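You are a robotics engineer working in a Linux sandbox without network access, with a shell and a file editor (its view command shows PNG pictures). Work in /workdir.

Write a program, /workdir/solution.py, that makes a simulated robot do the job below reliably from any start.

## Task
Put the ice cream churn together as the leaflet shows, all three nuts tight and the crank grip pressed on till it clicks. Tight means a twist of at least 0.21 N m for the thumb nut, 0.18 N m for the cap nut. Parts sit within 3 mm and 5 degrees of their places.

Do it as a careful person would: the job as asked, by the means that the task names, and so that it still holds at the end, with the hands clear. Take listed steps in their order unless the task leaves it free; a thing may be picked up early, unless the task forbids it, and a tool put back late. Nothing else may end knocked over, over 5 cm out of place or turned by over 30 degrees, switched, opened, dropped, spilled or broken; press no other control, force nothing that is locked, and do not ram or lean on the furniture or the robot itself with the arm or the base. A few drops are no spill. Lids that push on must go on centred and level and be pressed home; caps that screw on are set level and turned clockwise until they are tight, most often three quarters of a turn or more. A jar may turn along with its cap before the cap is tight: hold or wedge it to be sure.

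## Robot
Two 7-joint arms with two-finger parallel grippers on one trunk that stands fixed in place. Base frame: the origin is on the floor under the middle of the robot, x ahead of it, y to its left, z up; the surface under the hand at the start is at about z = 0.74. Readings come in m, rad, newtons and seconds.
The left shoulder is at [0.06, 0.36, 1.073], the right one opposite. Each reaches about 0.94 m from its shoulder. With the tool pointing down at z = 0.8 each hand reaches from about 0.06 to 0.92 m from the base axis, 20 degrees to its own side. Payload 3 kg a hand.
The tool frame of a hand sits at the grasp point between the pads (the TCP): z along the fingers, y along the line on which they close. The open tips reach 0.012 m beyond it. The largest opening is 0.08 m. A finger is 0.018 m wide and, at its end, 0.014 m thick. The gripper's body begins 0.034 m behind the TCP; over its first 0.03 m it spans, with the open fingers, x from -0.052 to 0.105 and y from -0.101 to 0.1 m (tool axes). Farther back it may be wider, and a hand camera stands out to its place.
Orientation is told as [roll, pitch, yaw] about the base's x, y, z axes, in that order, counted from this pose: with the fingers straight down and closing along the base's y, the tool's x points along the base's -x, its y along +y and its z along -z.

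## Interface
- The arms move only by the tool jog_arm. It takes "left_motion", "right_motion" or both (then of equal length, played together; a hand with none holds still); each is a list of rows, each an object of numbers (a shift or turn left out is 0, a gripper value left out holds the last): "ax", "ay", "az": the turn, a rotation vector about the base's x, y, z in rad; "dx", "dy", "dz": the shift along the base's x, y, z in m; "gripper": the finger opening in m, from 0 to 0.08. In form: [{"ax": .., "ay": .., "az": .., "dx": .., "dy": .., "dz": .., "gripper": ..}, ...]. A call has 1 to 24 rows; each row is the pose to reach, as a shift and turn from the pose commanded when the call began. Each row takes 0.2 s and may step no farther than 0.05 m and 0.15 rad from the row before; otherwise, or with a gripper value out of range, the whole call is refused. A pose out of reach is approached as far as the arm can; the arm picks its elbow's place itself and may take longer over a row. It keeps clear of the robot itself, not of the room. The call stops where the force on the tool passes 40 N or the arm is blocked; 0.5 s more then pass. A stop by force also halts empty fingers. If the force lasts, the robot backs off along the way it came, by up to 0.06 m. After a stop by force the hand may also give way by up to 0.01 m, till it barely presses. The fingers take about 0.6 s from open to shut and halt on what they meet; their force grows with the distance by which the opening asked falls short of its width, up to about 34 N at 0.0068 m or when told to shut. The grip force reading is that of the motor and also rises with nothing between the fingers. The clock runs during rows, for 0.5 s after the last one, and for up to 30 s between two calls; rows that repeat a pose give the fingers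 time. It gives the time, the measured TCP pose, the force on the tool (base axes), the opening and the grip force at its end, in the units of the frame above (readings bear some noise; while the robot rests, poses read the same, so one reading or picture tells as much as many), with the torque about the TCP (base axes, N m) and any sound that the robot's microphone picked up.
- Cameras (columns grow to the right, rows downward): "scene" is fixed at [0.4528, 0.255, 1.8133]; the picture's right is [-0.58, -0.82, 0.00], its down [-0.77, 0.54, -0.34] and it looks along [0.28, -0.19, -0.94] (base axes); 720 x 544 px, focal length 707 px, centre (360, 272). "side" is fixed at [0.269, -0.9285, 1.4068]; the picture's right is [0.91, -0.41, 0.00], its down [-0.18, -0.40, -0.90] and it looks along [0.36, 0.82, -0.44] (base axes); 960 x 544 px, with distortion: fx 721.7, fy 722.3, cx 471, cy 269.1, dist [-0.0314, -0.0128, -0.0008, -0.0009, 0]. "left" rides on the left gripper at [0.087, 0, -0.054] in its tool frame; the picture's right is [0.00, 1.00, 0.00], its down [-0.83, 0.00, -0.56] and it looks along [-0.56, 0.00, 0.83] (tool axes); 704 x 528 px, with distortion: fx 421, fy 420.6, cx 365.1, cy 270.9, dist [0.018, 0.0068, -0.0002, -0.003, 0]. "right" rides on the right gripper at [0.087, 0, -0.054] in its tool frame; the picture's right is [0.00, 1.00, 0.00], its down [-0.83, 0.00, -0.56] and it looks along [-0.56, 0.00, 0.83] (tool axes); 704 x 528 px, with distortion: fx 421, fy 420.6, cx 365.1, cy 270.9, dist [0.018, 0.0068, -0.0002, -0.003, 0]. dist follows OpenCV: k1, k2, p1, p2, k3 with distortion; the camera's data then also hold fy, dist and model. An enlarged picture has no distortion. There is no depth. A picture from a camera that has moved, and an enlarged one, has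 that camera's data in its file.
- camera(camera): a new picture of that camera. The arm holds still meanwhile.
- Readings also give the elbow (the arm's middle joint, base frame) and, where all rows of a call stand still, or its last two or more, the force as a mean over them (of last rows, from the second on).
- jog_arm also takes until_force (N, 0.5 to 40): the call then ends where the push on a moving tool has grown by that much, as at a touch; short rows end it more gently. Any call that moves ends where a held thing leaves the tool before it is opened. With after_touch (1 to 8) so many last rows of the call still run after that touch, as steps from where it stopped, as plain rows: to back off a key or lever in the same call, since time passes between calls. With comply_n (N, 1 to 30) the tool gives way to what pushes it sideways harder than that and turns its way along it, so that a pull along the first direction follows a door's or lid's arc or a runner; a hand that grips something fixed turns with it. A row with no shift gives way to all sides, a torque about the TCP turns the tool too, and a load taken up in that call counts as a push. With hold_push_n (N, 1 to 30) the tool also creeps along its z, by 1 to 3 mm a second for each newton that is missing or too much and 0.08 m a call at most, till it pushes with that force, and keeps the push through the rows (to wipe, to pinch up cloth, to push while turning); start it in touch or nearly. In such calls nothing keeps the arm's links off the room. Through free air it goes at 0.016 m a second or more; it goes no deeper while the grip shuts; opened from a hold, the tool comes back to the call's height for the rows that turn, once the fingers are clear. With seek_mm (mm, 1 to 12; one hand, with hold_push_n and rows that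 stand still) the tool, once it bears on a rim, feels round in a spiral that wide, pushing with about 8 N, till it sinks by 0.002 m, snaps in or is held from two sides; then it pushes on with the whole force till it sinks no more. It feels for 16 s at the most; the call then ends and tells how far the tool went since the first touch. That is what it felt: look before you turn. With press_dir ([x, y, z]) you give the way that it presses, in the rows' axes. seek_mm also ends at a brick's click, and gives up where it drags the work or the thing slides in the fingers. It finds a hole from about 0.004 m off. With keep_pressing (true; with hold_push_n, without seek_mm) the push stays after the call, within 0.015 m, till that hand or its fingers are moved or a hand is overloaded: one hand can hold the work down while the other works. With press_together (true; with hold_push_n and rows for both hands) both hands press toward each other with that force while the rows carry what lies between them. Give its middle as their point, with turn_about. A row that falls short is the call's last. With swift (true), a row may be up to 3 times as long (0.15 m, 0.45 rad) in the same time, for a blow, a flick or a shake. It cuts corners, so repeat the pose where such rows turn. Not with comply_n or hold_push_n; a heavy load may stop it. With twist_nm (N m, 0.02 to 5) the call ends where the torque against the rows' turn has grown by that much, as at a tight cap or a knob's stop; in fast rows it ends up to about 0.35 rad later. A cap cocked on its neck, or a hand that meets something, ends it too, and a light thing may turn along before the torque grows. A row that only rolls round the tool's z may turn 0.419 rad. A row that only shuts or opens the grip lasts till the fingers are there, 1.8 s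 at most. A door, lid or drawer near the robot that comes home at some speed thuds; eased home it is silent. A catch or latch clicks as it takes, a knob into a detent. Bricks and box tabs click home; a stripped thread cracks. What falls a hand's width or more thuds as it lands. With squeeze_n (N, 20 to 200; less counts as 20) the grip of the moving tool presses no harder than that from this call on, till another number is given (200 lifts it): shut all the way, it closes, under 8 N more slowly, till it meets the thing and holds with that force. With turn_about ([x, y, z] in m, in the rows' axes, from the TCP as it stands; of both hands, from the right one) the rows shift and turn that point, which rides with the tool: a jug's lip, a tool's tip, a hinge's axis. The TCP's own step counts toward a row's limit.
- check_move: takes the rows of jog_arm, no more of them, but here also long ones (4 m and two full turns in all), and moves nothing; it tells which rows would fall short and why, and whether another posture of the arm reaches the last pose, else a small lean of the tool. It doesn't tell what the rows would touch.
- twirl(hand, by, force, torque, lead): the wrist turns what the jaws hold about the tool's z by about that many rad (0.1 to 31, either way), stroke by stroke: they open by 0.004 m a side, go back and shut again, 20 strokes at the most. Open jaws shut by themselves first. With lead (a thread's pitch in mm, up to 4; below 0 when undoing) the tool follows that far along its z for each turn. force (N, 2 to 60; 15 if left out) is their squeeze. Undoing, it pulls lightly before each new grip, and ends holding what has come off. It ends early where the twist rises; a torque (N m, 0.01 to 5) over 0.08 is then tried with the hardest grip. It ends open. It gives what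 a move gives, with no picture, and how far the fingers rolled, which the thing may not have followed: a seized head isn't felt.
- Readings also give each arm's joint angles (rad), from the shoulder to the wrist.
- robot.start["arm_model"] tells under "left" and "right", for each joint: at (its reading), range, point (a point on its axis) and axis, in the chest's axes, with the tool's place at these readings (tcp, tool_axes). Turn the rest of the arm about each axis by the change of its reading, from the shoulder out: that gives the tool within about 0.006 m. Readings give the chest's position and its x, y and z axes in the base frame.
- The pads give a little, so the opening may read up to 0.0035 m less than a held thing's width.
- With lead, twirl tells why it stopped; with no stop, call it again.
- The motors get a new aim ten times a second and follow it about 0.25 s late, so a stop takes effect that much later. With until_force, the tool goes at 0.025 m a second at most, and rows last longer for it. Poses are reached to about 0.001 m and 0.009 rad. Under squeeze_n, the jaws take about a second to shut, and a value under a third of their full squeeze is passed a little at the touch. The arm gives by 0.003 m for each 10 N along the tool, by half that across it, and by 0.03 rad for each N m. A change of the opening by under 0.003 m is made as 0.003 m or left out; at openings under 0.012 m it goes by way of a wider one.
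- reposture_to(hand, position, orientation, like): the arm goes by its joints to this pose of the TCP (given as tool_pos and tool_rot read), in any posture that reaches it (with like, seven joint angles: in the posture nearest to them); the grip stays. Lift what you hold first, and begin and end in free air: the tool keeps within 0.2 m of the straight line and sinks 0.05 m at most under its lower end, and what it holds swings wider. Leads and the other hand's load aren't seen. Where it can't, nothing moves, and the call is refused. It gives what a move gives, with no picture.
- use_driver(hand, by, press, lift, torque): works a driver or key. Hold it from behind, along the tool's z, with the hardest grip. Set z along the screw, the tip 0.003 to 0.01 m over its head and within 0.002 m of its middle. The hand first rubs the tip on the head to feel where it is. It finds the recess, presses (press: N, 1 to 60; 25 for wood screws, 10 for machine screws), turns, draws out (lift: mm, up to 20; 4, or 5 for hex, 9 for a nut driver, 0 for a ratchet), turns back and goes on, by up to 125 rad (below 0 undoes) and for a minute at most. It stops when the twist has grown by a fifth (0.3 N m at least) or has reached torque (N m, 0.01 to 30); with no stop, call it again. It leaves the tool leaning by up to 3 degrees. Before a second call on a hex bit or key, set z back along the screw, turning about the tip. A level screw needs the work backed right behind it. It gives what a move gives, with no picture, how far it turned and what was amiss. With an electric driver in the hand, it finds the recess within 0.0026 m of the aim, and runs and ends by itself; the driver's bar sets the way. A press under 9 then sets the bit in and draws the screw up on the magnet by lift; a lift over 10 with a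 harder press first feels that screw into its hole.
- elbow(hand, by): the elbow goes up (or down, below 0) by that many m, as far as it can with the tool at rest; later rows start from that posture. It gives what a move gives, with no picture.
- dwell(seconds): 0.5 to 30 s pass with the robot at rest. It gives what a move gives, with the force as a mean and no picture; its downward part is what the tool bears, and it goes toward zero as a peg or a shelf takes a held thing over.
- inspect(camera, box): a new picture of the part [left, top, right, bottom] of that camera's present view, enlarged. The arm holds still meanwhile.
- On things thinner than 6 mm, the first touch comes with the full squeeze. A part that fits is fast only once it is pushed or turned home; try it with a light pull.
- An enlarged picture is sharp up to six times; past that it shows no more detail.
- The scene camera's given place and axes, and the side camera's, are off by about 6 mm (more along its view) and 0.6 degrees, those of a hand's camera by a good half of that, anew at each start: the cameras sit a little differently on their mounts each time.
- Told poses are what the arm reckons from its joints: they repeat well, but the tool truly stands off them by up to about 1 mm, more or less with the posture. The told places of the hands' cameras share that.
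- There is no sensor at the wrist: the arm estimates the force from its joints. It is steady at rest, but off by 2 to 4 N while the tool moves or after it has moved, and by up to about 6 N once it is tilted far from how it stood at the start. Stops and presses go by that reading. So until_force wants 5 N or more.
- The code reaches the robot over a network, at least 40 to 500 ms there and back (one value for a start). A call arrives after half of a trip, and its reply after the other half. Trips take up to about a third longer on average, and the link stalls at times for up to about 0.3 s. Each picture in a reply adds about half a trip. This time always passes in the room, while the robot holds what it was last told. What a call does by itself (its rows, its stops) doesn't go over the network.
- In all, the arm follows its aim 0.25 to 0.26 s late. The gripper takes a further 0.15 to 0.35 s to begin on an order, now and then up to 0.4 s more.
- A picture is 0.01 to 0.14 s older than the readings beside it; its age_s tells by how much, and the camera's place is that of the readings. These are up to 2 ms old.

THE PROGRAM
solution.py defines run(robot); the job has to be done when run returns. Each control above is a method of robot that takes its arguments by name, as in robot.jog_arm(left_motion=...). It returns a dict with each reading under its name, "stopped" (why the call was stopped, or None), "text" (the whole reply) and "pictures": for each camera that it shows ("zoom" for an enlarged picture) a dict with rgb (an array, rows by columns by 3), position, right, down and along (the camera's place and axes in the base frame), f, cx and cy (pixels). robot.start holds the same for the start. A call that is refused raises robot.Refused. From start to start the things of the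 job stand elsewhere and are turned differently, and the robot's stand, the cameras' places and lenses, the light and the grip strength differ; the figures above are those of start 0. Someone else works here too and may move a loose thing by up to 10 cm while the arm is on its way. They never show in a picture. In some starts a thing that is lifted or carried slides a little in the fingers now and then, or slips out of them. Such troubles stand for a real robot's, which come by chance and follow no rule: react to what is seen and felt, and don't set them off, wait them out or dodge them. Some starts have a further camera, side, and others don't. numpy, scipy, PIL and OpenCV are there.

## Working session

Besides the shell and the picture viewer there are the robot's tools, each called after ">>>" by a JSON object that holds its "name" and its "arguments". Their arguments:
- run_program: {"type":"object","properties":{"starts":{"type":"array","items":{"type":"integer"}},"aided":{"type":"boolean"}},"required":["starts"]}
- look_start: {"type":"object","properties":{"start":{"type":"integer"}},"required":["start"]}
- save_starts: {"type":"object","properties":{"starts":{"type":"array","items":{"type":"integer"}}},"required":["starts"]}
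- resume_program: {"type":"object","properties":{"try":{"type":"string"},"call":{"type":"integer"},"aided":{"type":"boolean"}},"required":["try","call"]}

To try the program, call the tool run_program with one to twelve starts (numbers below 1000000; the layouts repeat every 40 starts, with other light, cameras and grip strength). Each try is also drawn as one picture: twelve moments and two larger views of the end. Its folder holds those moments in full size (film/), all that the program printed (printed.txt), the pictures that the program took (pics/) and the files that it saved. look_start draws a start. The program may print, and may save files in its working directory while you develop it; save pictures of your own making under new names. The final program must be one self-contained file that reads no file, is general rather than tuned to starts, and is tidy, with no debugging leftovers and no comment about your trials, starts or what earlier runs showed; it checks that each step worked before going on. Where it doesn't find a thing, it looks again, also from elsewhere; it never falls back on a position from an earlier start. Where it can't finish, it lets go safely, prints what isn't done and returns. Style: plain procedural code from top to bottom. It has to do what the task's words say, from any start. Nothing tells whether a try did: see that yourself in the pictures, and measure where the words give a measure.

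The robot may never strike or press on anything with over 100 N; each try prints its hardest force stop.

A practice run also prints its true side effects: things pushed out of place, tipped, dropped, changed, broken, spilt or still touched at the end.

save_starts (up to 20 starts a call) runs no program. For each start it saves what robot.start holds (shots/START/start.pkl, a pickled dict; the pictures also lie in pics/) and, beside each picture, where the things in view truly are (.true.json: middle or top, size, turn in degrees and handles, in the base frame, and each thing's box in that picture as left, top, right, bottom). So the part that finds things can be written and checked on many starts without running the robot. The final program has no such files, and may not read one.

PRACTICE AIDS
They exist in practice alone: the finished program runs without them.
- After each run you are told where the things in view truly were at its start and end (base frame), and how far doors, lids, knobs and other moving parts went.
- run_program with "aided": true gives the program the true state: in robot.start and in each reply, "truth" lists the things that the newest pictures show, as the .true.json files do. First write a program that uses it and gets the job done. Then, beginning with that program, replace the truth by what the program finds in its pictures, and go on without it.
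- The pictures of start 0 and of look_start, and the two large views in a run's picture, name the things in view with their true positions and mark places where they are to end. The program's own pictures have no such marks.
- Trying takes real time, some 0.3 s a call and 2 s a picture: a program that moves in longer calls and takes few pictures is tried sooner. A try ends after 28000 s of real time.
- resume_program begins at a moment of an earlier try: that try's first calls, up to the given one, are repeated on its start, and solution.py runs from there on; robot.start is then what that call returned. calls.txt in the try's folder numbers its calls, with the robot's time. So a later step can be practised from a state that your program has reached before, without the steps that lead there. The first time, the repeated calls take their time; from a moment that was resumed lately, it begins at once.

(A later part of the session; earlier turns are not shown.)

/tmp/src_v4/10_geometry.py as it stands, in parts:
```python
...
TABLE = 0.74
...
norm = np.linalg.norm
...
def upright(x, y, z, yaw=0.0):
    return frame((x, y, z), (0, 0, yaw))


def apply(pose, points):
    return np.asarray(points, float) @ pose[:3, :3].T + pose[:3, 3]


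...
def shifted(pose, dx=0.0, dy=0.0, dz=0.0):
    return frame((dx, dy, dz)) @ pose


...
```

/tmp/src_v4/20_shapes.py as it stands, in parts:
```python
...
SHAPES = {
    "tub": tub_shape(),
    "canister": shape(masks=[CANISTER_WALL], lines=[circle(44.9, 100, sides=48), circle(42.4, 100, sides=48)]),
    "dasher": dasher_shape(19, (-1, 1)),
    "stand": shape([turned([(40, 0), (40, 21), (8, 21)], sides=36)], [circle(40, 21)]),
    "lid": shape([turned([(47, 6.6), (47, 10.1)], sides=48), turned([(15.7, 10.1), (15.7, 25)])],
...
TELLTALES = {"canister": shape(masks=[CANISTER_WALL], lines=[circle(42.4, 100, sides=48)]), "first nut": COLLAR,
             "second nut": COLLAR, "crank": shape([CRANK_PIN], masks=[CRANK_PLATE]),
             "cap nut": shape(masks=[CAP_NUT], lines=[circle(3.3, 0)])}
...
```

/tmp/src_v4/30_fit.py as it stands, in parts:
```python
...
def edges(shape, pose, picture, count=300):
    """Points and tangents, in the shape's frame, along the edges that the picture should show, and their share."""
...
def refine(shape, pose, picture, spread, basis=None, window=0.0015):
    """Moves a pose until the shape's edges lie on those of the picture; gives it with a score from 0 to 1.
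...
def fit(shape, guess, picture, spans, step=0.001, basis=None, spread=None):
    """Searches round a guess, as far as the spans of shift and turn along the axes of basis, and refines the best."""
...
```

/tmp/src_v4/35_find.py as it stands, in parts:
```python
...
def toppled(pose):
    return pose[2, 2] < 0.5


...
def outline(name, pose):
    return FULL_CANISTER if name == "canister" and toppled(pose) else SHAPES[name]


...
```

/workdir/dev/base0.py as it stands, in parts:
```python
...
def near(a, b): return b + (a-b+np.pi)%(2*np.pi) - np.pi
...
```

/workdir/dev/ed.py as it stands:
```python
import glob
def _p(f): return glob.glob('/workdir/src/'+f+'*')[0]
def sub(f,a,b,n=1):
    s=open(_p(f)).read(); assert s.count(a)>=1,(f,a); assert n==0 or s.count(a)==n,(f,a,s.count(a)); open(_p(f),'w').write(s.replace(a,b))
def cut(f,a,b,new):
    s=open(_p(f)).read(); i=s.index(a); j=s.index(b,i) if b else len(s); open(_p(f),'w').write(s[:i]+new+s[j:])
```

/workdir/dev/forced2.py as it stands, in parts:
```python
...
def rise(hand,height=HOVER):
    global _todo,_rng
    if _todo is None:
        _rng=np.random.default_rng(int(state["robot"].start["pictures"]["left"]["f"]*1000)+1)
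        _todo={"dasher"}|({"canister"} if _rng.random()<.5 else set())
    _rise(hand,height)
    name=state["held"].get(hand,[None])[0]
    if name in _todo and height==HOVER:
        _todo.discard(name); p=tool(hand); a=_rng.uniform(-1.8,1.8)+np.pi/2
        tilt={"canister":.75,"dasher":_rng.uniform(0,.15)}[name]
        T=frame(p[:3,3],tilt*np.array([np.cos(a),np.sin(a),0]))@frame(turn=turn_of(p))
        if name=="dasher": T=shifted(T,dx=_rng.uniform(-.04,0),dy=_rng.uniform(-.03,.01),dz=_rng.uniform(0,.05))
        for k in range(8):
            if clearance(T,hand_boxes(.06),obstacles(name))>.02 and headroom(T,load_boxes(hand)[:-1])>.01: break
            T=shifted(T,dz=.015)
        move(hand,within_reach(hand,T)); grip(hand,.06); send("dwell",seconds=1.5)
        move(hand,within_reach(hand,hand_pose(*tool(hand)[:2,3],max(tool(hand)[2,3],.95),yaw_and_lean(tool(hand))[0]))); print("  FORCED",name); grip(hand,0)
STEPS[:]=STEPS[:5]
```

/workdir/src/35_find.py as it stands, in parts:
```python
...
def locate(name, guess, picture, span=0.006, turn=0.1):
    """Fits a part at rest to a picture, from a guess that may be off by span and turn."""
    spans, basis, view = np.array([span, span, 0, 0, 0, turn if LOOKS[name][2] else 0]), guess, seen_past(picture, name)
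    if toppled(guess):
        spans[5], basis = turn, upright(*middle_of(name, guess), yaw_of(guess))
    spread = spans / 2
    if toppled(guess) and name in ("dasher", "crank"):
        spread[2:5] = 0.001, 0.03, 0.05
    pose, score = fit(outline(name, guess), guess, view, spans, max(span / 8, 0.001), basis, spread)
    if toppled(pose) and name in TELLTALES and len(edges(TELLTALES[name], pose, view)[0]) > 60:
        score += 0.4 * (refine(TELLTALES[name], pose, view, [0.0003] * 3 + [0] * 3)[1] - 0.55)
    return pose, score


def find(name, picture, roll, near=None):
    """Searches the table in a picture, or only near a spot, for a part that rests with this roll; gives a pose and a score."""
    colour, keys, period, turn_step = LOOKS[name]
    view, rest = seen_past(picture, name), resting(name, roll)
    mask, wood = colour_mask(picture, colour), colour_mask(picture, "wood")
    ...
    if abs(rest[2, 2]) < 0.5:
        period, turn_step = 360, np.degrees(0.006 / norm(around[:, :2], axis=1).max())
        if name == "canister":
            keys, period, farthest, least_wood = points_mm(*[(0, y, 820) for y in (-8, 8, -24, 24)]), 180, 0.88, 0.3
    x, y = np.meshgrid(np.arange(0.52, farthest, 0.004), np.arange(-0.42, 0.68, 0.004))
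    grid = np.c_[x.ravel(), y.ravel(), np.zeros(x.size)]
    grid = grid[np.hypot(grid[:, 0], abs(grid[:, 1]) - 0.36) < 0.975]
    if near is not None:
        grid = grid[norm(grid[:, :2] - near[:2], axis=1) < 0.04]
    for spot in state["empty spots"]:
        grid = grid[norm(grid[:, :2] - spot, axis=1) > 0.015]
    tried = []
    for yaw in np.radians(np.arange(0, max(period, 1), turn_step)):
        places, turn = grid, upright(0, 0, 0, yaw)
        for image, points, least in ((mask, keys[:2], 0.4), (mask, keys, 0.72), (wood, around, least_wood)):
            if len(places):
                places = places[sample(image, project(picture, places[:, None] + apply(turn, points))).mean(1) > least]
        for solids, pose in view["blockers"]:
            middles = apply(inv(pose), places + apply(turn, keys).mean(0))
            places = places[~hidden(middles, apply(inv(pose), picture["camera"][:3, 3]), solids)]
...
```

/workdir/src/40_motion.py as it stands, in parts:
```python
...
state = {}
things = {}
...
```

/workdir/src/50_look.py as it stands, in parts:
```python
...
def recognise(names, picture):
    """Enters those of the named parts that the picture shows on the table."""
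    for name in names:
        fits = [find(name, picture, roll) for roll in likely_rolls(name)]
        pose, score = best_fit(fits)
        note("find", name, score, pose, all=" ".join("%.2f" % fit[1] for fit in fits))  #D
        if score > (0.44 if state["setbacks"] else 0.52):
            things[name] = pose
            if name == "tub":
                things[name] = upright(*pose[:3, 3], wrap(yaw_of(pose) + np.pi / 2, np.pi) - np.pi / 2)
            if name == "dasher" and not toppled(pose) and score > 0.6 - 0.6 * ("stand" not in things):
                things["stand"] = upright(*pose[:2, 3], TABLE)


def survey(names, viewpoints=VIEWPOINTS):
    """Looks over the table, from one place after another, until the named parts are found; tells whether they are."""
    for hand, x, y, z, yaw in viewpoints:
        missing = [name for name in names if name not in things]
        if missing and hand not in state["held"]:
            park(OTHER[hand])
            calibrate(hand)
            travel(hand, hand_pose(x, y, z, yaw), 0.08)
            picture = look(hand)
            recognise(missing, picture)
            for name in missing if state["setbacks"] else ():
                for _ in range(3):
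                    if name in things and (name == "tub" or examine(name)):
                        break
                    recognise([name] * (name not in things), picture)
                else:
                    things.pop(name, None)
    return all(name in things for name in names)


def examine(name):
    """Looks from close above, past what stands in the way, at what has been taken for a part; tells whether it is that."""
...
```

```bash
cd /workdir; for s in 80 86 89; do echo "--- $s"; awk '/FORCED dasher/{f=1} f' runs/050_start$s/printed.txt | grep -E "find dasher|close dasher|Setback|churn d" | awk '/Setback/{n++} n<2' | cut -c1-150; done
```

```text
--- 80
Setback while trying to seat the dasher: the dasher slipped out of the fingers
73 t134 find dasher 0.34 [973.7 245.2 744.0 y2.0 t0.0] all=0.34 0.00 0.17 0.16  ERR(149.7 87.2 8.0) 7.0
73 t134 find dasher 0.34 [973.7 245.2 744.0 y2.0 t0.0] all=0.34 0.00 0.17 0.16  ERR(149.7 87.2 8.0) 7.0
73 t134 find dasher 0.34 [973.7 245.2 744.0 y2.0 t0.0] all=0.34 0.00 0.17 0.16  ERR(149.7 87.2 8.0) 7.0
73 t134 find dasher 0.34 [973.7 245.2 744.0 y2.0 t0.0] all=0.34 0.00 0.17 0.16  ERR(149.7 87.2 8.0) 7.0
78 t172 find dasher 0.57 [956.9 -157.6 744.0 y177.2 t0.0] all=0.57 0.10 0.21 0.15  ERR(132.9 -315.6 8.0) 2.2
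81 t181 close dasher 0.31 [966.7 -162.9 744.0 y174.8 t0.0] off=(9.8 -5.3 -0.0) all=0.31 0.31  ERR(142.7 -320.9 8.0) -0.2
81 t181 find dasher 0.31 [948.3 -165.4 744.0 y0.8 t0.0] all=0.31 0.00 0.10 0.12  ERR(124.3 -323.4 8.0) 5.8
81 t181 find dasher 0.56 [945.6 -157.0 744.0 y177.3 t0.0] all=0.56 0.10 0.21 0.15  ERR(121.6 -315.0 8.0) 2.3
84 t193 close dasher 0.27 [961.0 -159.1 744.0 y2.2 t0.0] off=(15.3 -2.1 -0.0) all=0.25 0.27  ERR(137.0 -317.1 8.0) 7.2
84 t193 find dasher 0.26 [933.3 -165.3 744.0 y-178.3 t0.0] all=0.26 0.00 0.11 0.12  ERR(109.3 -323.3 8.0) 6.7
84 t193 find dasher 0.49 [933.1 -156.3 744.0 y177.5 t0.0] all=0.49 0.10 0.21 0.15  ERR(109.1 -314.3 8.0) 2.5
87 t206 close dasher 0.23 [943.9 -163.2 744.0 y-173.1 t0.0] off=(10.8 -6.8 -0.0) all=0.23  ERR(119.9 -321.2 8.0) 11.9
87 t206 find dasher 0.15 [930.7 -129.1 744.0 y119.5 t0.0] all=0.15 0.00 0.11 0.10  ERR(106.7 -287.1 8.0) -55.5
87 t206 find dasher 0.45 [921.1 -155.9 744.0 y177.3 t0.0] all=0.45 0.10 0.21 0.15  ERR(97.1 -313.9 8.0) 2.3
92 t223 churn dasher 0.54 [698.3 164.1 755.0 y-81.9 t12.0]  ERR(-125.7 6.1 19.0) -76.9
95 t248 close dasher 0.33 [687.4 155.1 752.6 y-82.0 t12.0] off=(-10.9 -9.0 -2.4) all=0.33  ERR(-136.6 -2.9 16.6) -77.0
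95 t248 find dasher 0.26 [941.1 119.3 744.0 y88.0 t0.0] all=0.26 0.13 0.24 0.24  ERR(117.1 -38.7 8.0) -87.0
97 t260 find dasher 0.34 [973.2 245.5 744.0 y2.8 t0.0] all=0.34 0.07 0.15 0.17  ERR(149.2 87.5 8.0) 7.8
97 t260 find dasher 0.34 [973.2 245.5 744.0 y2.8 t0.0] all=0.34 0.07 0.15 0.17  ERR(149.2 87.5 8.0) 7.8
97 t260 find dasher 0.34 [973.2 245.5 744.0 y2.8 t0.0] all=0.34 0.07 0.15 0.17  ERR(149.2 87.5 8.0) 7.8
97 t260 find dasher 0.34 [973.2 245.5 744.0 y2.8 t0.0] all=0.34 0.07 0.15 0.17  ERR(149.2 87.5 8.0) 7.8
100 t296 find dasher 0.42 [917.9 -155.4 744.0 y168.5 t0.0] all=0.42 0.12 0.20 0.15  ERR(93.9 -313.4 8.0) -6.5
100 t296 find dasher 0.42 [917.9 -155.4 744.0 y168.5 t0.0] all=0.42 0.12 0.20 0.15  ERR(93.9 -313.4 8.0) -6.5
100 t296 find dasher 0.42 [917.9 -155.4 744.0 y168.5 t0.0] all=0.42 0.12 0.20 0.15  ERR(93.9 -313.4 8.0) -6.5
100 t296 find dasher 0.42 [917.9 -155.4 744.0 y168.5 t0.0] all=0.42 0.12 0.20 0.15  ERR(93.9 -313.4 8.0) -6.5
103 t327 find dasher 0.40 [972.9 266.3 744.0 y167.3 t0.0] all=0.40 0.12 0.15 0.13  ERR(148.9 108.3 8.0) -7.7
103 t327 find dasher 0.40 [972.9 266.3 744.0 y167.3 t0.0] all=0.40 0.12 0.15 0.13  ERR(148.9 108.3 8.0) -7.7
103 t327 find dasher 0.40 [972.9 266.3 744.0 y167.3 t0.0] all=0.40 0.12 0.15 0.13  ERR(148.9 108.3 8.0) -7.7
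103 t327 find dasher 0.40 [972.9 266.3 744.0 y167.3 t0.0] all=0.40 0.12 0.15 0.13  ERR(148.9 108.3 8.0) -7.7
105 t360 find dasher 0.43 [831.5 230.7 746.8 y-5.4 t89.7] all=0.29 0.43 0.35 0.39  ERR(7.5 72.7 10.8) -0.4
105 t360 find dasher 0.43 [831.5 230.7 746.8 y-5.4 t89.7] all=0.29 0.43 0.35 0.39  ERR(7.5 72.7 10.8) -0.4
105 t360 find dasher 0.43 [831.5 230.7 746.8 y-5.4 t89.7] all=0.29 0.43 0.35 0.39  ERR(7.5 72.7 10.8) -0.4
105 t360 find dasher 0.43 [831.5 230.7 746.8 y-5.4 t89.7] all=0.29 0.43 0.35 0.39  ERR(7.5 72.7 10.8) -0.4
108 t397 find dasher 0.39 [832.1 234.1 746.1 y-5.3 t89.3] all=0.23 0.39 0.34 0.29  ERR(8.1 76.1 10.1) -0.3
108 t397 find dasher 0.39 [832.1 234.1 746.1 y-5.3 t89.3] all=0.23 0.39 0.34 0.29  ERR(8.1 76.1 10.1) -0.3
108 t397 find dasher 0.39 [832.1 234.1 746.1 y-5.3 t89.3] all=0.23 0.39 0.34 0.29  ERR(8.1 76.1 10.1) -0.3
108 t397 find dasher 0.39 [832.1 234.1 746.1 y-5.3 t89.3] all=0.23 0.39 0.34 0.29  ERR(8.1 76.1 10.1) -0.3
111 t433 find dasher 0.24 [963.2 239.8 744.0 y11.7 t0.0] all=0.24 0.10 0.16 0.21  ERR(139.2 81.8 8.0) 16.7
111 t433 find dasher 0.24 [963.2 239.8 744.0 y11.7 t0.0] all=0.24 0.10 0.16 0.21  ERR(139.2 81.8 8.0) 16.7
111 t433 find dasher 0.24 [963.2 239.8 744.0 y11.7 t0.0] all=0.24 0.10 0.16 0.21  ERR(139.2 81.8 8.0) 16.7
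111 t433 find dasher 0.24 [963.2 239.8 744.0 y11.7 t0.0] all=0.24 0.10 0.16 0.21  ERR(139.2 81.8 8.0) 16.7
114 t469 find dasher 0.31 [922.2 -158.6 744.0 y8.3 t0.0] all=0.31 0.14 0.14 0.12  ERR(98.2 -316.6 8.0) 13.3
114 t469 find dasher 0.31 [922.2 -158.6 744.0 y8.3 t0.0] all=0.31 0.14 0.14 0.12  ERR(98.2 -316.6 8.0) 13.3
114 t469 find dasher 0.31 [922.2 -158.6 744.0 y8.3 t0.0] all=0.31 0.14 0.14 0.12  ERR(98.2 -316.6 8.0) 13.3
114 t469 find dasher 0.31 [922.2 -158.6 744.0 y8.3 t0.0] all=0.31 0.14 0.14 0.12  ERR(98.2 -316.6 8.0) 13.3
117 t498 find dasher 0.40 [832.1 230.7 747.4 y-5.1 t89.9] all=0.25 0.40 0.33 0.32  ERR(8.1 72.7 11.4) -0.1
117 t498 find dasher 0.40 [832.1 230.7 747.4 y-5.1 t89.9] all=0.25 0.40 0.33 0.32  ERR(8.1 72.7 11.4) -0.1
117 t498 find dasher 0.40 [832.1 230.7 747.4 y-5.1 t89.9] all=0.25 0.40 0.33 0.32  ERR(8.1 72.7 11.4) -0.1
117 t498 find dasher 0.40 [832.1 230.7 747.4 y-5.1 t89.9] all=0.25 0.40 0.33 0.32  ERR(8.1 72.7 11.4) -0.1
--- 86
Setback while trying to seat the dasher: the dasher slipped out of the fingers
59 t96 find dasher 0.42 [907.3 210.0 744.0 y12.1 t0.0] all=0.42 0.27 0.28 0.22  ERR(73.3 -0.0 8.0) -16.9
59 t96 find dasher 0.42 [907.3 210.0 744.0 y12.1 t0.0] all=0.42 0.27 0.28 0.22  ERR(73.3 -0.0 8.0) -16.9
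59 t96 find dasher 0.42 [907.3 210.0 744.0 y12.1 t0.0] all=0.42 0.27 0.28 0.22  ERR(73.3 -0.0 8.0) -16.9
59 t96 find dasher 0.42 [907.3 210.0 744.0 y12.1 t0.0] all=0.42 0.27 0.28 0.22  ERR(73.3 -0.0 8.0) -16.9
64 t134 find dasher 0.29 [869.6 167.6 744.0 y37.2 t0.0] all=0.29 0.17 0.22 0.21  ERR(35.6 -42.4 8.0) 8.2
64 t134 find dasher 0.29 [869.6 167.6 744.0 y37.2 t0.0] all=0.29 0.17 0.22 0.21  ERR(35.6 -42.4 8.0) 8.2
64 t134 find dasher 0.29 [869.6 167.6 744.0 y37.2 t0.0] all=0.29 0.17 0.22 0.21  ERR(35.6 -42.4 8.0) 8.2
64 t134 find dasher 0.29 [869.6 167.6 744.0 y37.2 t0.0] all=0.29 0.17 0.22 0.21  ERR(35.6 -42.4 8.0) 8.2
69 t169 churn dasher 0.55 [705.5 144.4 754.9 y-17.1 t12.3]  ERR(-128.5 -65.6 18.9) -46.1
72 t193 close dasher 0.29 [694.1 140.8 752.7 y-17.2 t12.3] off=(-11.3 -3.5 -2.2) all=0.29  ERR(-139.9 -69.2 16.7) -46.2
72 t193 find dasher 0.34 [756.1 -313.6 776.9 y-7.1 t76.2] all=0.21 0.17 0.30 0.34  ERR(-77.9 -523.6 40.9) -36.1
74 t212 find dasher 0.41 [907.6 209.9 744.0 y10.6 t0.0] all=0.41 0.28 0.29 0.23  ERR(73.6 -0.1 8.0) -18.4
74 t212 find dasher 0.41 [907.6 209.9 744.0 y10.6 t0.0] all=0.41 0.28 0.29 0.23  ERR(73.6 -0.1 8.0) -18.4
74 t212 find dasher 0.41 [907.6 209.9 744.0 y10.6 t0.0] all=0.41 0.28 0.29 0.23  ERR(73.6 -0.1 8.0) -18.4
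74 t212 find dasher 0.41 [907.6 209.9 744.0 y10.6 t0.0] all=0.41 0.28 0.29 0.23  ERR(73.6 -0.1 8.0) -18.4
77 t247 find dasher 0.28 [870.5 169.0 744.0 y38.5 t0.0] all=0.28 0.17 0.24 0.22  ERR(36.5 -41.0 8.0) 9.5
77 t247 find dasher 0.28 [870.5 169.0 744.0 y38.5 t0.0] all=0.28 0.17 0.24 0.22  ERR(36.5 -41.0 8.0) 9.5
77 t247 find dasher 0.28 [870.5 169.0 744.0 y38.5 t0.0] all=0.28 0.17 0.24 0.22  ERR(36.5 -41.0 8.0) 9.5
77 t247 find dasher 0.28 [870.5 169.0 744.0 y38.5 t0.0] all=0.28 0.17 0.24 0.22  ERR(36.5 -41.0 8.0) 9.5
80 t282 find dasher 0.32 [923.2 204.6 744.0 y-0.1 t0.0] all=0.32 0.26 0.24 0.23  ERR(89.2 -5.4 8.0) -29.1
80 t282 find dasher 0.32 [923.2 204.6 744.0 y-0.1 t0.0] all=0.32 0.26 0.24 0.23  ERR(89.2 -5.4 8.0) -29.1
80 t282 find dasher 0.32 [923.2 204.6 744.0 y-0.1 t0.0] all=0.32 0.26 0.24 0.23  ERR(89.2 -5.4 8.0) -29.1
80 t282 find dasher 0.32 [923.2 204.6 744.0 y-0.1 t0.0] all=0.32 0.26 0.24 0.23  ERR(89.2 -5.4 8.0) -29.1
82 t315 find dasher 0.56 [796.8 277.7 747.9 y29.1 t88.7] all=0.30 0.56 0.35 0.33  ERR(-37.2 67.7 11.9) 0.1
85 t342 close dasher 0.75 [797.9 275.7 746.1 y29.2 t89.2] off=(1.0 -2.0 -1.8) all=0.75 0.75 0.40 0.36 0.30 0.37 0.30 0.20  ERR(-36.1 65.7 10.1) 0.2
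--- 89
Setback while trying to seat the dasher: the dasher slipped out of the fingers
80 t166 find dasher 0.29 [941.8 407.3 746.9 y12.5 t89.9] all=0.25 0.29 0.26 0.28  ERR(180.8 109.3 10.9) -83.5
80 t166 find dasher 0.29 [941.8 407.3 746.9 y12.5 t89.9] all=0.25 0.29 0.26 0.28  ERR(180.8 109.3 10.9) -83.5
80 t166 find dasher 0.29 [941.8 407.3 746.9 y12.5 t89.9] all=0.25 0.29 0.26 0.28  ERR(180.8 109.3 10.9) -83.5
80 t166 find dasher 0.29 [941.8 407.3 746.9 y12.5 t89.9] all=0.25 0.29 0.26 0.28  ERR(180.8 109.3 10.9) -83.5
83 t203 find dasher 0.38 [925.9 -43.9 744.0 y11.5 t0.0] all=0.38 0.14 0.21 0.22  ERR(164.9 -341.9 8.0) -84.5
83 t203 find dasher 0.38 [925.9 -43.9 744.0 y11.5 t0.0] all=0.38 0.14 0.21 0.22  ERR(164.9 -341.9 8.0) -84.5
83 t203 find dasher 0.38 [925.9 -43.9 744.0 y11.5 t0.0] all=0.38 0.14 0.21 0.22  ERR(164.9 -341.9 8.0) -84.5
83 t203 find dasher 0.38 [925.9 -43.9 744.0 y11.5 t0.0] all=0.38 0.14 0.21 0.22  ERR(164.9 -341.9 8.0) -84.5
88 t240 churn dasher 0.52 [743.9 169.8 754.9 y66.8 t10.4]  ERR(-17.1 -128.2 18.9) -29.2
91 t264 close dasher 0.27 [751.4 157.9 755.7 y66.9 t10.4] off=(7.4 -11.9 0.8) all=0.27  ERR(-9.6 -140.1 19.7) -29.1
91 t264 find dasher 0.24 [878.4 41.8 744.0 y158.4 t0.0] all=0.24 0.13 0.12 0.19  ERR(117.4 -256.2 8.0) 62.4
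93 t278 find dasher 0.28 [926.0 399.3 776.5 y13.1 t77.1] all=0.27 0.28 0.26 0.28  ERR(165.0 101.3 40.5) -82.9
93 t278 find dasher 0.28 [926.0 399.3 776.5 y13.1 t77.1] all=0.27 0.28 0.26 0.28  ERR(165.0 101.3 40.5) -82.9
93 t278 find dasher 0.28 [926.0 399.3 776.5 y13.1 t77.1] all=0.27 0.28 0.26 0.28  ERR(165.0 101.3 40.5) -82.9
93 t278 find dasher 0.28 [926.0 399.3 776.5 y13.1 t77.1] all=0.27 0.28 0.26 0.28  ERR(165.0 101.3 40.5) -82.9
96 t315 find dasher 0.38 [925.1 -44.2 744.0 y11.3 t0.0] all=0.38 0.15 0.21 0.22  ERR(164.1 -342.2 8.0) -84.7
96 t315 find dasher 0.38 [925.1 -44.2 744.0 y11.3 t0.0] all=0.38 0.15 0.21 0.22  ERR(164.1 -342.2 8.0) -84.7
96 t315 find dasher 0.38 [925.1 -44.2 744.0 y11.3 t0.0] all=0.38 0.15 0.21 0.22  ERR(164.1 -342.2 8.0) -84.7
96 t315 find dasher 0.38 [925.1 -44.2 744.0 y11.3 t0.0] all=0.38 0.15 0.21 0.22  ERR(164.1 -342.2 8.0) -84.7
99 t351 find dasher 0.50 [936.0 381.3 744.0 y5.9 t0.0] all=0.50 0.31 0.27 0.29  ERR(175.0 83.3 8.0) 89.9
102 t378 close dasher 0.39 [946.1 381.1 744.0 y6.3 t0.0] off=(10.1 -0.1 -0.0) all=0.39 0.30  ERR(185.1 83.1 8.0) -89.7
102 t378 find dasher 0.48 [958.7 379.8 744.0 y4.4 t0.0] all=0.48 0.28 0.21 0.23  ERR(197.7 81.8 8.0) 88.4
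105 t404 close dasher 0.32 [974.9 378.7 744.0 y-2.8 t0.0] off=(16.2 -1.2 0.0) all=0.32 0.32  ERR(213.9 80.7 8.0) 81.2
105 t404 find dasher 0.40 [927.6 378.7 744.0 y175.4 t0.0] all=0.40 0.29 0.21 0.23  ERR(166.6 80.7 8.0) 79.4
105 t404 find dasher 0.47 [925.7 381.2 744.0 y3.4 t0.0] all=0.47 0.31 0.27 0.29  ERR(164.7 83.2 8.0) 87.4
108 t443 close dasher 0.31 [941.0 379.6 744.0 y0.1 t0.0] off=(15.3 -1.6 0.0) all=0.31 0.31  ERR(180.0 81.6 8.0) 84.1
108 t443 find dasher 0.35 [913.7 378.2 744.0 y8.8 t0.0] all=0.35 0.28 0.22 0.22  ERR(152.7 80.2 8.0) -87.2
108 t443 find dasher 0.45 [912.9 380.8 744.0 y3.8 t0.0] all=0.45 0.31 0.27 0.29  ERR(151.9 82.8 8.0) 87.8
110 t483 find dasher 0.41 [687.1 296.3 776.1 y91.7 t77.6] all=0.31 0.41 0.35 0.41  ERR(-73.9 -1.7 40.1) -4.3
110 t483 find dasher 0.41 [687.1 296.3 776.1 y91.7 t77.6] all=0.31 0.41 0.35 0.41  ERR(-73.9 -1.7 40.1) -4.3
110 t483 find dasher 0.41 [687.1 296.3 776.1 y91.7 t77.6] all=0.31 0.41 0.35 0.41  ERR(-73.9 -1.7 40.1) -4.3
110 t483 find dasher 0.41 [687.1 296.3 776.1 y91.7 t77.6] all=0.31 0.41 0.35 0.41  ERR(-73.9 -1.7 40.1) -4.3
113 t521 find dasher 0.22 [911.0 183.6 776.6 y141.5 t77.0] all=0.21 0.20 0.21 0.22  ERR(150.0 -114.4 40.6) 45.5
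113 t521 find dasher 0.22 [911.0 183.6 776.6 y141.5 t77.0] all=0.21 0.20 0.21 0.22  ERR(150.0 -114.4 40.6) 45.5
113 t521 find dasher 0.22 [911.0 183.6 776.6 y141.5 t77.0] all=0.21 0.20 0.21 0.22  ERR(150.0 -114.4 40.6) 45.5
113 t521 find dasher 0.22 [911.0 183.6 776.6 y141.5 t77.0] all=0.21 0.20 0.21 0.22  ERR(150.0 -114.4 40.6) 45.5
116 t558 find dasher 0.24 [915.0 -25.2 744.0 y-9.8 t0.0] all=0.24 0.18 0.20 0.18  ERR(154.0 -323.2 8.0) 74.2
116 t558 find dasher 0.24 [915.0 -25.2 744.0 y-9.8 t0.0] all=0.24 0.18 0.20 0.18  ERR(154.0 -323.2 8.0) 74.2
116 t558 find dasher 0.24 [915.0 -25.2 744.0 y-9.8 t0.0] all=0.24 0.18 0.20 0.18  ERR(154.0 -323.2 8.0) 74.2
116 t558 find dasher 0.24 [915.0 -25.2 744.0 y-9.8 t0.0] all=0.24 0.18 0.20 0.18  ERR(154.0 -323.2 8.0) 74.2
119 t596 find dasher 0.31 [925.4 -45.9 744.0 y15.1 t0.0] all=0.31 0.15 0.20 0.15  ERR(164.4 -343.9 8.0) -80.9
119 t596 find dasher 0.31 [925.4 -45.9 744.0 y15.1 t0.0] all=0.31 0.15 0.20 0.15  ERR(164.4 -343.9 8.0) -80.9
119 t596 find dasher 0.31 [925.4 -45.9 744.0 y15.1 t0.0] all=0.31 0.15 0.20 0.15  ERR(164.4 -343.9 8.0) -80.9
119 t596 find dasher 0.31 [925.4 -45.9 744.0 y15.1 t0.0] all=0.31 0.15 0.20 0.15  ERR(164.4 -343.9 8.0) -80.9
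122 t631 find dasher 0.41 [975.7 381.7 744.0 y173.3 t0.0] all=0.41 0.40 0.32 0.38  ERR(214.7 83.7 8.0) 77.3
122 t631 find dasher 0.41 [975.7 381.7 744.0 y173.3 t0.0] all=0.41 0.40 0.32 0.38  ERR(214.7 83.7 8.0) 77.3
122 t631 find dasher 0.41 [975.7 381.7 744.0 y173.3 t0.0] all=0.41 0.40 0.32 0.38  ERR(214.7 83.7 8.0) 77.3
122 t631 find dasher 0.41 [975.7 381.7 744.0 y173.3 t0.0] all=0.41 0.40 0.32 0.38  ERR(214.7 83.7 8.0) 77.3
```

```bash
cd /workdir/dev && python3 - <<'EOF'
from ed import *
sub('35','''    if toppled(guess) and name in ("dasher", "crank"):
        spread[2:5] = 0.001, 0.03, 0.05
    pose, score = fit(outline(name, guess), guess, view, spans, max(span / 8, 0.001), basis, spread)
    if toppled(pose) and name in TELLTALES and len(edges(TELLTALES[name], pose, view)[0]) > 60:
        score += 0.4 * (refine(TELLTALES[name], pose, view, [0.0003] * 3 + [0] * 3)[1] - 0.55)
    return pose, score
''','''    if toppled(guess) and name in ("dasher", "crank"):
        lies_flat = name == "dasher" and abs(guess[2, 2]) < 0.05
        spread[2:5] = (0, 0, 0.08) if lies_flat else (0.001, 0.03, 0.05)
    pose, score = fit(outline(name, guess), guess, view, spans, max(span / 8, 0.001), basis, spread)
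    if toppled(pose) and name in TELLTALES and len(edges(TELLTALES[name], pose, view)[0]) > 60:
        score += 0.4 * (refine(TELLTALES[name], pose, view, [0.0003] * 3 + [0] * 3)[1] - 0.55)
    if toppled(pose) and name == "dasher":
        pose = pose @ upright(0, 0, 0, -np.arctan(pose[2, 0] / pose[2, 1]))
    if toppled(pose):
        pose = shifted(pose, dz=max(TABLE - apply(pose, SHAPES[name]["cloud"])[:, 2].min(), 0))
    return pose, score
''')
sub('35','''        grid = grid[norm(grid[:, :2] - near[:2], axis=1) < 0.04]
''','''        grid = grid[norm(grid[:, :2] - near[:2], axis=1) < 0.04]
    if name == "dasher" and not roll and "stand" in things:
        grid = grid[norm(grid[:, :2] - things["stand"][:2, 3], axis=1) < 0.125]
''')
sub('50','''        if score > (0.44 if state["setbacks"] else 0.52):''','''        if score > (0.52 if not state["setbacks"] else 0.37 if name == "dasher" else 0.44):''')
sub('50','''                    if name in things and (name == "tub" or examine(name)):''','''                    if name not in things or name == "tub" or examine(name):''')
EOF
cd /workdir && sed -i 's/_todo={"dasher"}|({"canister"} if _rng.random()<.5 else set())/_rng.random(); _todo={"dasher"}/' dev/forced2.py && sed -i 's/^STEPS\[:\]=STEPS\[:5\]/STEPS[:]=STEPS[:5]; MOST_SETBACKS=4/' dev/forced2.py && dev/mk dev/forced2.py
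```

```text
1911 solution.py
```

>>> {"name": "run_program", "arguments": {"starts": [80,81,83,85,86,87,89,11], "aided": true}}

```text
start 80: the program ran to its end; ended at 558 s after 178 calls; force stops 0; side effects: none; picture: runs/051_start80/film.png
truly, at the start (base frame, m): churn tub middle [0.717, 0.148, 0.821], turned -101.0 degrees; churn canister middle [0.677, 0.35, 0.79], turned -85.0 degrees; dasher middle [0.828, 0.349, 0.82], turned -81.0 degrees; canister lid middle [0.825, 0.476, 0.753], turned -75.0 degrees; churn bridge middle [0.782, -0.033, 0.746], turned 7.0 degrees; churn crank middle [0.884, -0.165, 0.758], turned -85.0 degrees; thumb nut middle [0.63, -0.117, 0.747], turned -95.0 degrees; thumb nut middle [0.626, -0.057, 0.747], turned -111.0 degrees; cap nut middle [0.765, -0.105, 0.75], turned -81.0 degrees; crank grip middle [0.695, -0.093, 0.763], turned -89.0 degrees
truly, at the end (base frame, m): churn tub middle [0.704, 0.154, 0.821], turned -106.0 degrees; churn canister middle [0.705, 0.154, 0.804], turned 169.0 degrees; dasher middle [0.825, 0.156, 0.747], turned 3.0 degrees; canister lid middle [0.825, 0.476, 0.753], turned -75.0 degrees; churn bridge middle [0.759, -0.201, 0.746], turned 52.0 degrees; churn crank middle [0.884, -0.165, 0.758], turned -85.0 degrees; thumb nut middle [0.63, -0.117, 0.747], turned -95.0 degrees; thumb nut middle [0.626, -0.057, 0.747], turned -111.0 degrees; cap nut middle [0.765, -0.105, 0.75], turned -81.0 degrees; crank grip middle [0.695, -0.093, 0.763], turned -89.0 degrees; jar lid middle [0.676, -0.705, 0.76], turned -90.0 degrees
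sher: neither hand can get at the dasher
Not done: seat the dasher; press on the lid
                                                                                                                                                                                                                                                                                                                                                                                                                                                                                                                                                                                                                                                                                                                                                                                                                                                                                                                                                                                                                                                                                                                                                                                                                                                
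END 1 seated

start 81: the program ran to its end; ended at 322 s after 127 calls; force stops 0; side effects: none; picture: runs/051_start81/film.png
truly, at the start (base frame, m): churn tub middle [0.785, 0.153, 0.821], turned -96.0 degrees; churn canister middle [0.61, 0.302, 0.79], turned -75.0 degrees; dasher middle [0.77, 0.354, 0.82], turned -107.0 degrees; canister lid middle [0.839, 0.51, 0.753], turned -117.0 degrees; churn bridge middle [0.679, -0.014, 0.746], turned -10.0 degrees; churn crank middle [0.855, -0.095, 0.758], turned -100.0 degrees; thumb nut middle [0.628, -0.116, 0.747], turned -108.0 degrees; thumb nut middle [0.681, -0.15, 0.747], turned -93.0 degrees; cap nut middle [0.733, -0.127, 0.75], turned -83.0 degrees; crank grip middle [0.822, -0.208, 0.763], turned -80.0 degrees; dasher stand middle [0.77, 0.354, 0.751], turned -107.0 degrees
truly, at the end (base frame, m): churn tub middle [0.785, 0.153, 0.821], turned -96.0 degrees; churn canister middle [0.786, 0.152, 0.804], turned -157.0 degrees; dasher middle [0.785, 0.152, 0.834], turned 85.0 degrees; canister lid middle [0.786, 0.152, 0.859], turned -168.0 degrees; churn bridge middle [0.679, -0.014, 0.746], turned -10.0 degrees; churn crank middle [0.855, -0.095, 0.758], turned -100.0 degrees; thumb nut middle [0.628, -0.116, 0.747], turned -108.0 degrees; thumb nut middle [0.681, -0.15, 0.747], turned -93.0 degrees; cap nut middle [0.733, -0.127, 0.75], turned -83.0 degrees; crank grip middle [0.822, -0.208, 0.763], turned -80.0 degrees; dasher stand middle [0.77, 0.354, 0.751], turned -107.0 degrees; jar lid middle [0.676, -0.705, 0.76], turned -90.0 degrees
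 847.5 y-51.3 t0.0] off=(0.1 0.9 -0.0)  ERR(-0.6 1.1 0.5)
The churn is put together.
                                                                                                                                                                                                                                                                                                                                                                                                                                                                                                                                                                                                                                                                                                                                                                                                                                                                                                                                                                                                                                                                                                                                                                                                                                                
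END 3 seated

start 83: the program ran to its end; ended at 389 s after 180 calls; force stops 0; side effects: none; picture: runs/051_start83/film.png
truly, at the start (base frame, m): churn tub middle [0.757, 0.17, 0.821], turned -89.0 degrees; churn canister middle [0.615, 0.374, 0.79], turned -83.0 degrees; dasher middle [0.745, 0.351, 0.82], turned -97.0 degrees; canister lid middle [0.77, 0.502, 0.753], turned -125.0 degrees; churn bridge middle [0.753, -0.041, 0.746], turned -6.0 degrees; churn crank middle [0.872, -0.133, 0.758], turned -111.0 degrees; thumb nut middle [0.735, 0.023, 0.747], turned -90.0 degrees; thumb nut middle [0.628, -0.129, 0.747], turned -124.0 degrees; cap nut middle [0.686, -0.127, 0.75], turned -81.0 degrees; crank grip middle [0.689, -0.186, 0.763], turned -76.0 degrees; dasher stand middle [0.745, 0.351, 0.751], turned -97.0 degrees
truly, at the end (base frame, m): churn tub middle [0.757, 0.17, 0.821], turned -89.0 degrees; churn canister middle [0.758, 0.169, 0.804], turned -158.0 degrees; dasher middle [0.758, 0.169, 0.834], turned 90.0 degrees; canister lid middle [0.758, 0.17, 0.859], turned -152.0 degrees; churn bridge middle [0.753, -0.041, 0.746], turned -6.0 degrees; churn crank middle [0.872, -0.133, 0.758], turned -111.0 degrees; thumb nut middle [0.735, 0.023, 0.747], turned -90.0 degrees; thumb nut middle [0.628, -0.129, 0.747], turned -124.0 degrees; cap nut middle [0.686, -0.127, 0.75], turned -81.0 degrees; crank grip middle [0.689, -0.186, 0.763], turned -76.0 degrees; dasher stand middle [0.746, 0.352, 0.751], turned -98.0 degrees; jar lid middle [0.676, -0.705, 0.76], turned -90.0 degrees
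 847.5 y-29.3 t0.0] off=(1.4 0.1 -0.0)  ERR(0.9 -0.0 0.5)
The churn is put together.
                                                                                                                                                                                                                                                                                                                                                                                                                                                                                                                                                                                                                                                                                                                                                                                                                                                                                                                                                                                                                                                                                                                                                                                                                                                
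END 3 seated

start 85: the program ran to its end; ended at 407 s after 156 calls; force stops 0; side effects: none; picture: runs/051_start85/film.png
truly, at the start (base frame, m): churn tub middle [0.787, 0.154, 0.821], turned -88.0 degrees; churn canister middle [0.617, 0.241, 0.79], turned -94.0 degrees; dasher middle [0.792, 0.333, 0.82], turned -105.0 degrees; canister lid middle [0.658, 0.441, 0.753], turned -58.0 degrees; churn bridge middle [0.698, -0.029, 0.746], turned -2.0 degrees; churn crank middle [0.855, -0.113, 0.758], turned -102.0 degrees; thumb nut middle [0.672, -0.099, 0.747], turned -73.0 degrees; thumb nut middle [0.598, -0.128, 0.747], turned -106.0 degrees; cap nut middle [0.756, -0.147, 0.75], turned -97.0 degrees; crank grip middle [0.766, -0.211, 0.763], turned -69.0 degrees
truly, at the end (base frame, m): churn tub middle [0.787, 0.154, 0.821], turned -88.0 degrees; churn canister middle [0.787, 0.154, 0.804], turned -164.0 degrees; dasher middle [0.787, 0.154, 0.834], turned 94.0 degrees; canister lid middle [0.788, 0.153, 0.859], turned -116.0 degrees; churn bridge middle [0.698, -0.029, 0.746], turned -2.0 degrees; churn crank middle [0.855, -0.113, 0.758], turned -102.0 degrees; thumb nut middle [0.672, -0.099, 0.747], turned -73.0 degrees; thumb nut middle [0.598, -0.128, 0.747], turned -106.0 degrees; cap nut middle [0.756, -0.147, 0.75], turned -97.0 degrees; crank grip middle [0.766, -0.211, 0.763], turned -69.0 degrees; dasher stand middle [0.792, 0.333, 0.751], turned -106.0 degrees; jar lid middle [0.676, -0.705, 0.76], turned -90.0 degrees
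847.5 y-57.7 t0.0] off=(2.7 -0.8 -0.0)  ERR(-1.1 1.3 0.5)
The churn is put together.
                                                                                                                                                                                                                                                                                                                                                                                                                                                                                                                                                                                                                                                                                                                                                                                                                                                                                                                                                                                                                                                                                                                                                                                                                                                
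END 3 seated

start 86: the program ran to its end; ended at 813 s after 179 calls; force stops 0; side effects: none; picture: runs/051_start86/film.png
truly, at the start (base frame, m): churn tub middle [0.715, 0.146, 0.821], turned -101.0 degrees; churn canister middle [0.636, 0.33, 0.79], turned -89.0 degrees; dasher middle [0.829, 0.337, 0.82], turned -79.0 degrees; canister lid middle [0.805, 0.504, 0.753], turned -53.0 degrees; churn bridge middle [0.711, -0.043, 0.746], turned 5.0 degrees; churn crank middle [0.81, -0.157, 0.758], turned -93.0 degrees; thumb nut middle [0.628, -0.108, 0.747], turned -82.0 degrees; thumb nut middle [0.751, -0.231, 0.747], turned -62.0 degrees; cap nut middle [0.73, -0.138, 0.75], turned -84.0 degrees; crank grip middle [0.681, -0.158, 0.763], turned -122.0 degrees; dasher stand middle [0.829, 0.337, 0.751], turned -79.0 degrees
truly, at the end (base frame, m): churn tub middle [0.69, 0.161, 0.821], turned -107.0 degrees; churn canister middle [0.691, 0.161, 0.804], turned 163.0 degrees; dasher middle [0.828, 0.19, 0.778], turned 107.0 degrees; canister lid middle [0.805, 0.504, 0.753], turned -53.0 degrees; churn bridge middle [0.711, -0.043, 0.746], turned 5.0 degrees; churn crank middle [0.81, -0.157, 0.758], turned -93.0 degrees; thumb nut middle [0.628, -0.108, 0.747], turned -82.0 degrees; thumb nut middle [0.751, -0.231, 0.747], turned -62.0 degrees; cap nut middle [0.73, -0.138, 0.75], turned -84.0 degrees; crank grip middle [0.681, -0.158, 0.763], turned -122.0 degrees; jar lid middle [0.676, -0.705, 0.76], turned -90.0 degrees
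dasher: the dasher is nowhere to be seen
Not done: seat the dasher; press on the lid
                                                                                                                                                                                                                                                                                                                                                                                                                                                                                                                                                                                                                                                                                                                                                                                                                                                                                                                                                                                                                                                                                                                                                                                                                                                
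END 1 seated

start 87: the program ran to its end; ended at 834 s after 225 calls; force stops 0; side effects: none; picture: runs/051_start87/film.png
truly, at the start (base frame, m): churn tub middle [0.731, 0.159, 0.821], turned -95.0 degrees; churn canister middle [0.623, 0.358, 0.79], turned -91.0 degrees; dasher middle [0.738, 0.351, 0.82], turned -82.0 degrees; canister lid middle [0.802, 0.481, 0.753], turned -76.0 degrees; churn bridge middle [0.693, -0.028, 0.746], turned 5.0 degrees; churn crank middle [0.888, -0.067, 0.758], turned -111.0 degrees; thumb nut middle [0.601, -0.085, 0.747], turned -96.0 degrees; thumb nut middle [0.66, -0.137, 0.747], turned -91.0 degrees; cap nut middle [0.719, -0.104, 0.75], turned -101.0 degrees; crank grip middle [0.851, -0.206, 0.763], turned -69.0 degrees; dasher stand middle [0.738, 0.351, 0.751], turned -82.0 degrees
truly, at the end (base frame, m): churn tub middle [0.731, 0.159, 0.821], turned -95.0 degrees; churn canister middle [0.731, 0.158, 0.804], turned 176.0 degrees; dasher middle [0.751, 0.349, 0.82], turned -76.0 degrees; canister lid middle [0.802, 0.481, 0.753], turned -76.0 degrees; churn bridge middle [0.693, -0.028, 0.746], turned 5.0 degrees; churn crank middle [0.888, -0.067, 0.758], turned -111.0 degrees; thumb nut middle [0.601, -0.085, 0.747], turned -96.0 degrees; thumb nut middle [0.66, -0.137, 0.747], turned -91.0 degrees; cap nut middle [0.719, -0.104, 0.75], turned -101.0 degrees; crank grip middle [0.851, -0.206, 0.763], turned -69.0 degrees; dasher stand middle [0.757, 0.349, 0.751], turned -78.0 degrees; jar lid middle [0.676, -0.705, 0.76], turned -90.0 degrees
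dasher: the dasher is nowhere to be seen
Not done: seat the dasher; press on the lid
                                                                                                                                                                                                                                                                                                                                                                                                                                                                                                                                                                                                                                                                                                                                                                                                                                                                                                                                                                                                                                                                                                                                                                                                                                                
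END 1 seated

start 89: the program ran to its end; ended at 468 s after 187 calls; force stops 0; side effects: none; picture: runs/051_start89/film.png
truly, at the start (base frame, m): churn tub middle [0.772, 0.148, 0.821], turned -69.0 degrees; churn canister middle [0.611, 0.349, 0.79], turned -81.0 degrees; dasher middle [0.752, 0.365, 0.82], turned -86.0 degrees; canister lid middle [0.671, 0.505, 0.753], turned -70.0 degrees; churn bridge middle [0.758, -0.019, 0.746], turned -2.0 degrees; churn crank middle [0.838, -0.098, 0.758], turned -81.0 degrees; thumb nut middle [0.596, -0.017, 0.747], turned -89.0 degrees; thumb nut middle [0.676, -0.155, 0.747], turned -82.0 degrees; cap nut middle [0.704, -0.078, 0.75], turned -108.0 degrees; crank grip middle [0.724, -0.213, 0.763], turned -86.0 degrees; dasher stand middle [0.752, 0.365, 0.751], turned -86.0 degrees
truly, at the end (base frame, m): churn tub middle [0.758, 0.185, 0.821], turned -70.0 degrees; churn canister middle [0.759, 0.184, 0.804], turned 178.0 degrees; dasher middle [0.759, 0.185, 0.834], turned 115.0 degrees; canister lid middle [0.76, 0.185, 0.859], turned -124.0 degrees; churn bridge middle [0.758, -0.019, 0.746], turned -2.0 degrees; churn crank middle [0.838, -0.098, 0.758], turned -81.0 degrees; thumb nut middle [0.596, -0.017, 0.747], turned -89.0 degrees; thumb nut middle [0.676, -0.155, 0.747], turned -82.0 degrees; cap nut middle [0.704, -0.078, 0.75], turned -108.0 degrees; crank grip middle [0.724, -0.213, 0.763], turned -86.0 degrees; dasher stand middle [0.752, 0.366, 0.751], turned -88.0 degrees; jar lid middle [0.676, -0.705, 0.76], turned -90.0 degrees
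847.5 y-55.0 t0.0] off=(1.0 -0.1 -0.0)  ERR(0.1 -0.6 0.5)
The churn is put together.
                                                                                                                                                                                                                                                                                                                                                                                                                                                                                                                                                                                                                                                                                                                                                                                                                                                                                                                                                                                                                                                                                                                                                                                                                                                
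END 3 seated

start 11: the program ran to its end; ended at 322 s after 166 calls; force stops 0; side effects: none; picture: runs/051_start11/film.png
truly, at the start (base frame, m): churn tub middle [0.795, 0.133, 0.821], turned -86.0 degrees; churn canister middle [0.617, 0.29, 0.79], turned -67.0 degrees; dasher middle [0.813, 0.342, 0.82], turned -51.0 degrees; canister lid middle [0.794, 0.484, 0.753], turned -104.0 degrees; churn bridge middle [0.731, -0.038, 0.746], turned -2.0 degrees; churn crank middle [0.826, -0.124, 0.758], turned -96.0 degrees; thumb nut middle [0.622, -0.114, 0.747], turned -85.0 degrees; thumb nut middle [0.641, -0.183, 0.747], turned -106.0 degrees; cap nut middle [0.735, -0.106, 0.75], turned -100.0 degrees; crank grip middle [0.692, -0.194, 0.763], turned -60.0 degrees; dasher stand middle [0.813, 0.342, 0.751], turned -51.0 degrees
truly, at the end (base frame, m): churn tub middle [0.771, 0.144, 0.821], turned -93.0 degrees; churn canister middle [0.772, 0.143, 0.804], turned -145.0 degrees; dasher middle [0.772, 0.143, 0.834], turned -95.0 degrees; canister lid middle [0.772, 0.144, 0.859], turned -167.0 degrees; churn bridge middle [0.731, -0.038, 0.746], turned -2.0 degrees; churn crank middle [0.826, -0.124, 0.758], turned -96.0 degrees; thumb nut middle [0.622, -0.114, 0.747], turned -85.0 degrees; thumb nut middle [0.641, -0.183, 0.747], turned -106.0 degrees; cap nut middle [0.735, -0.106, 0.75], turned -100.0 degrees; crank grip middle [0.692, -0.194, 0.763], turned -60.0 degrees; jar lid middle [0.676, -0.705, 0.76], turned -90.0 degrees; dasher stand middle [0.813, 0.342, 0.751], turned -51.0 degrees
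 847.5 y-62.8 t0.0] off=(0.7 0.4 -0.0)  ERR(0.4 -0.5 0.5)
The churn is put together.
                                                                                                                                                                                                                                                                                                                                                                                                                                                                                                                                                                                                                                                                                                                                                                                                                                                                                                                                                                                                                                                                                                                                                                                                                                                
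END 3 seated
```

```bash
cd /workdir; for s in 87; do echo "--- $s"; awk '/FORCED dasher/{f=1} f' runs/051_start$s/printed.txt | grep -v "  near\|close tub" | head -50 | cut -c1-180; done
```

```text
--- 87
```

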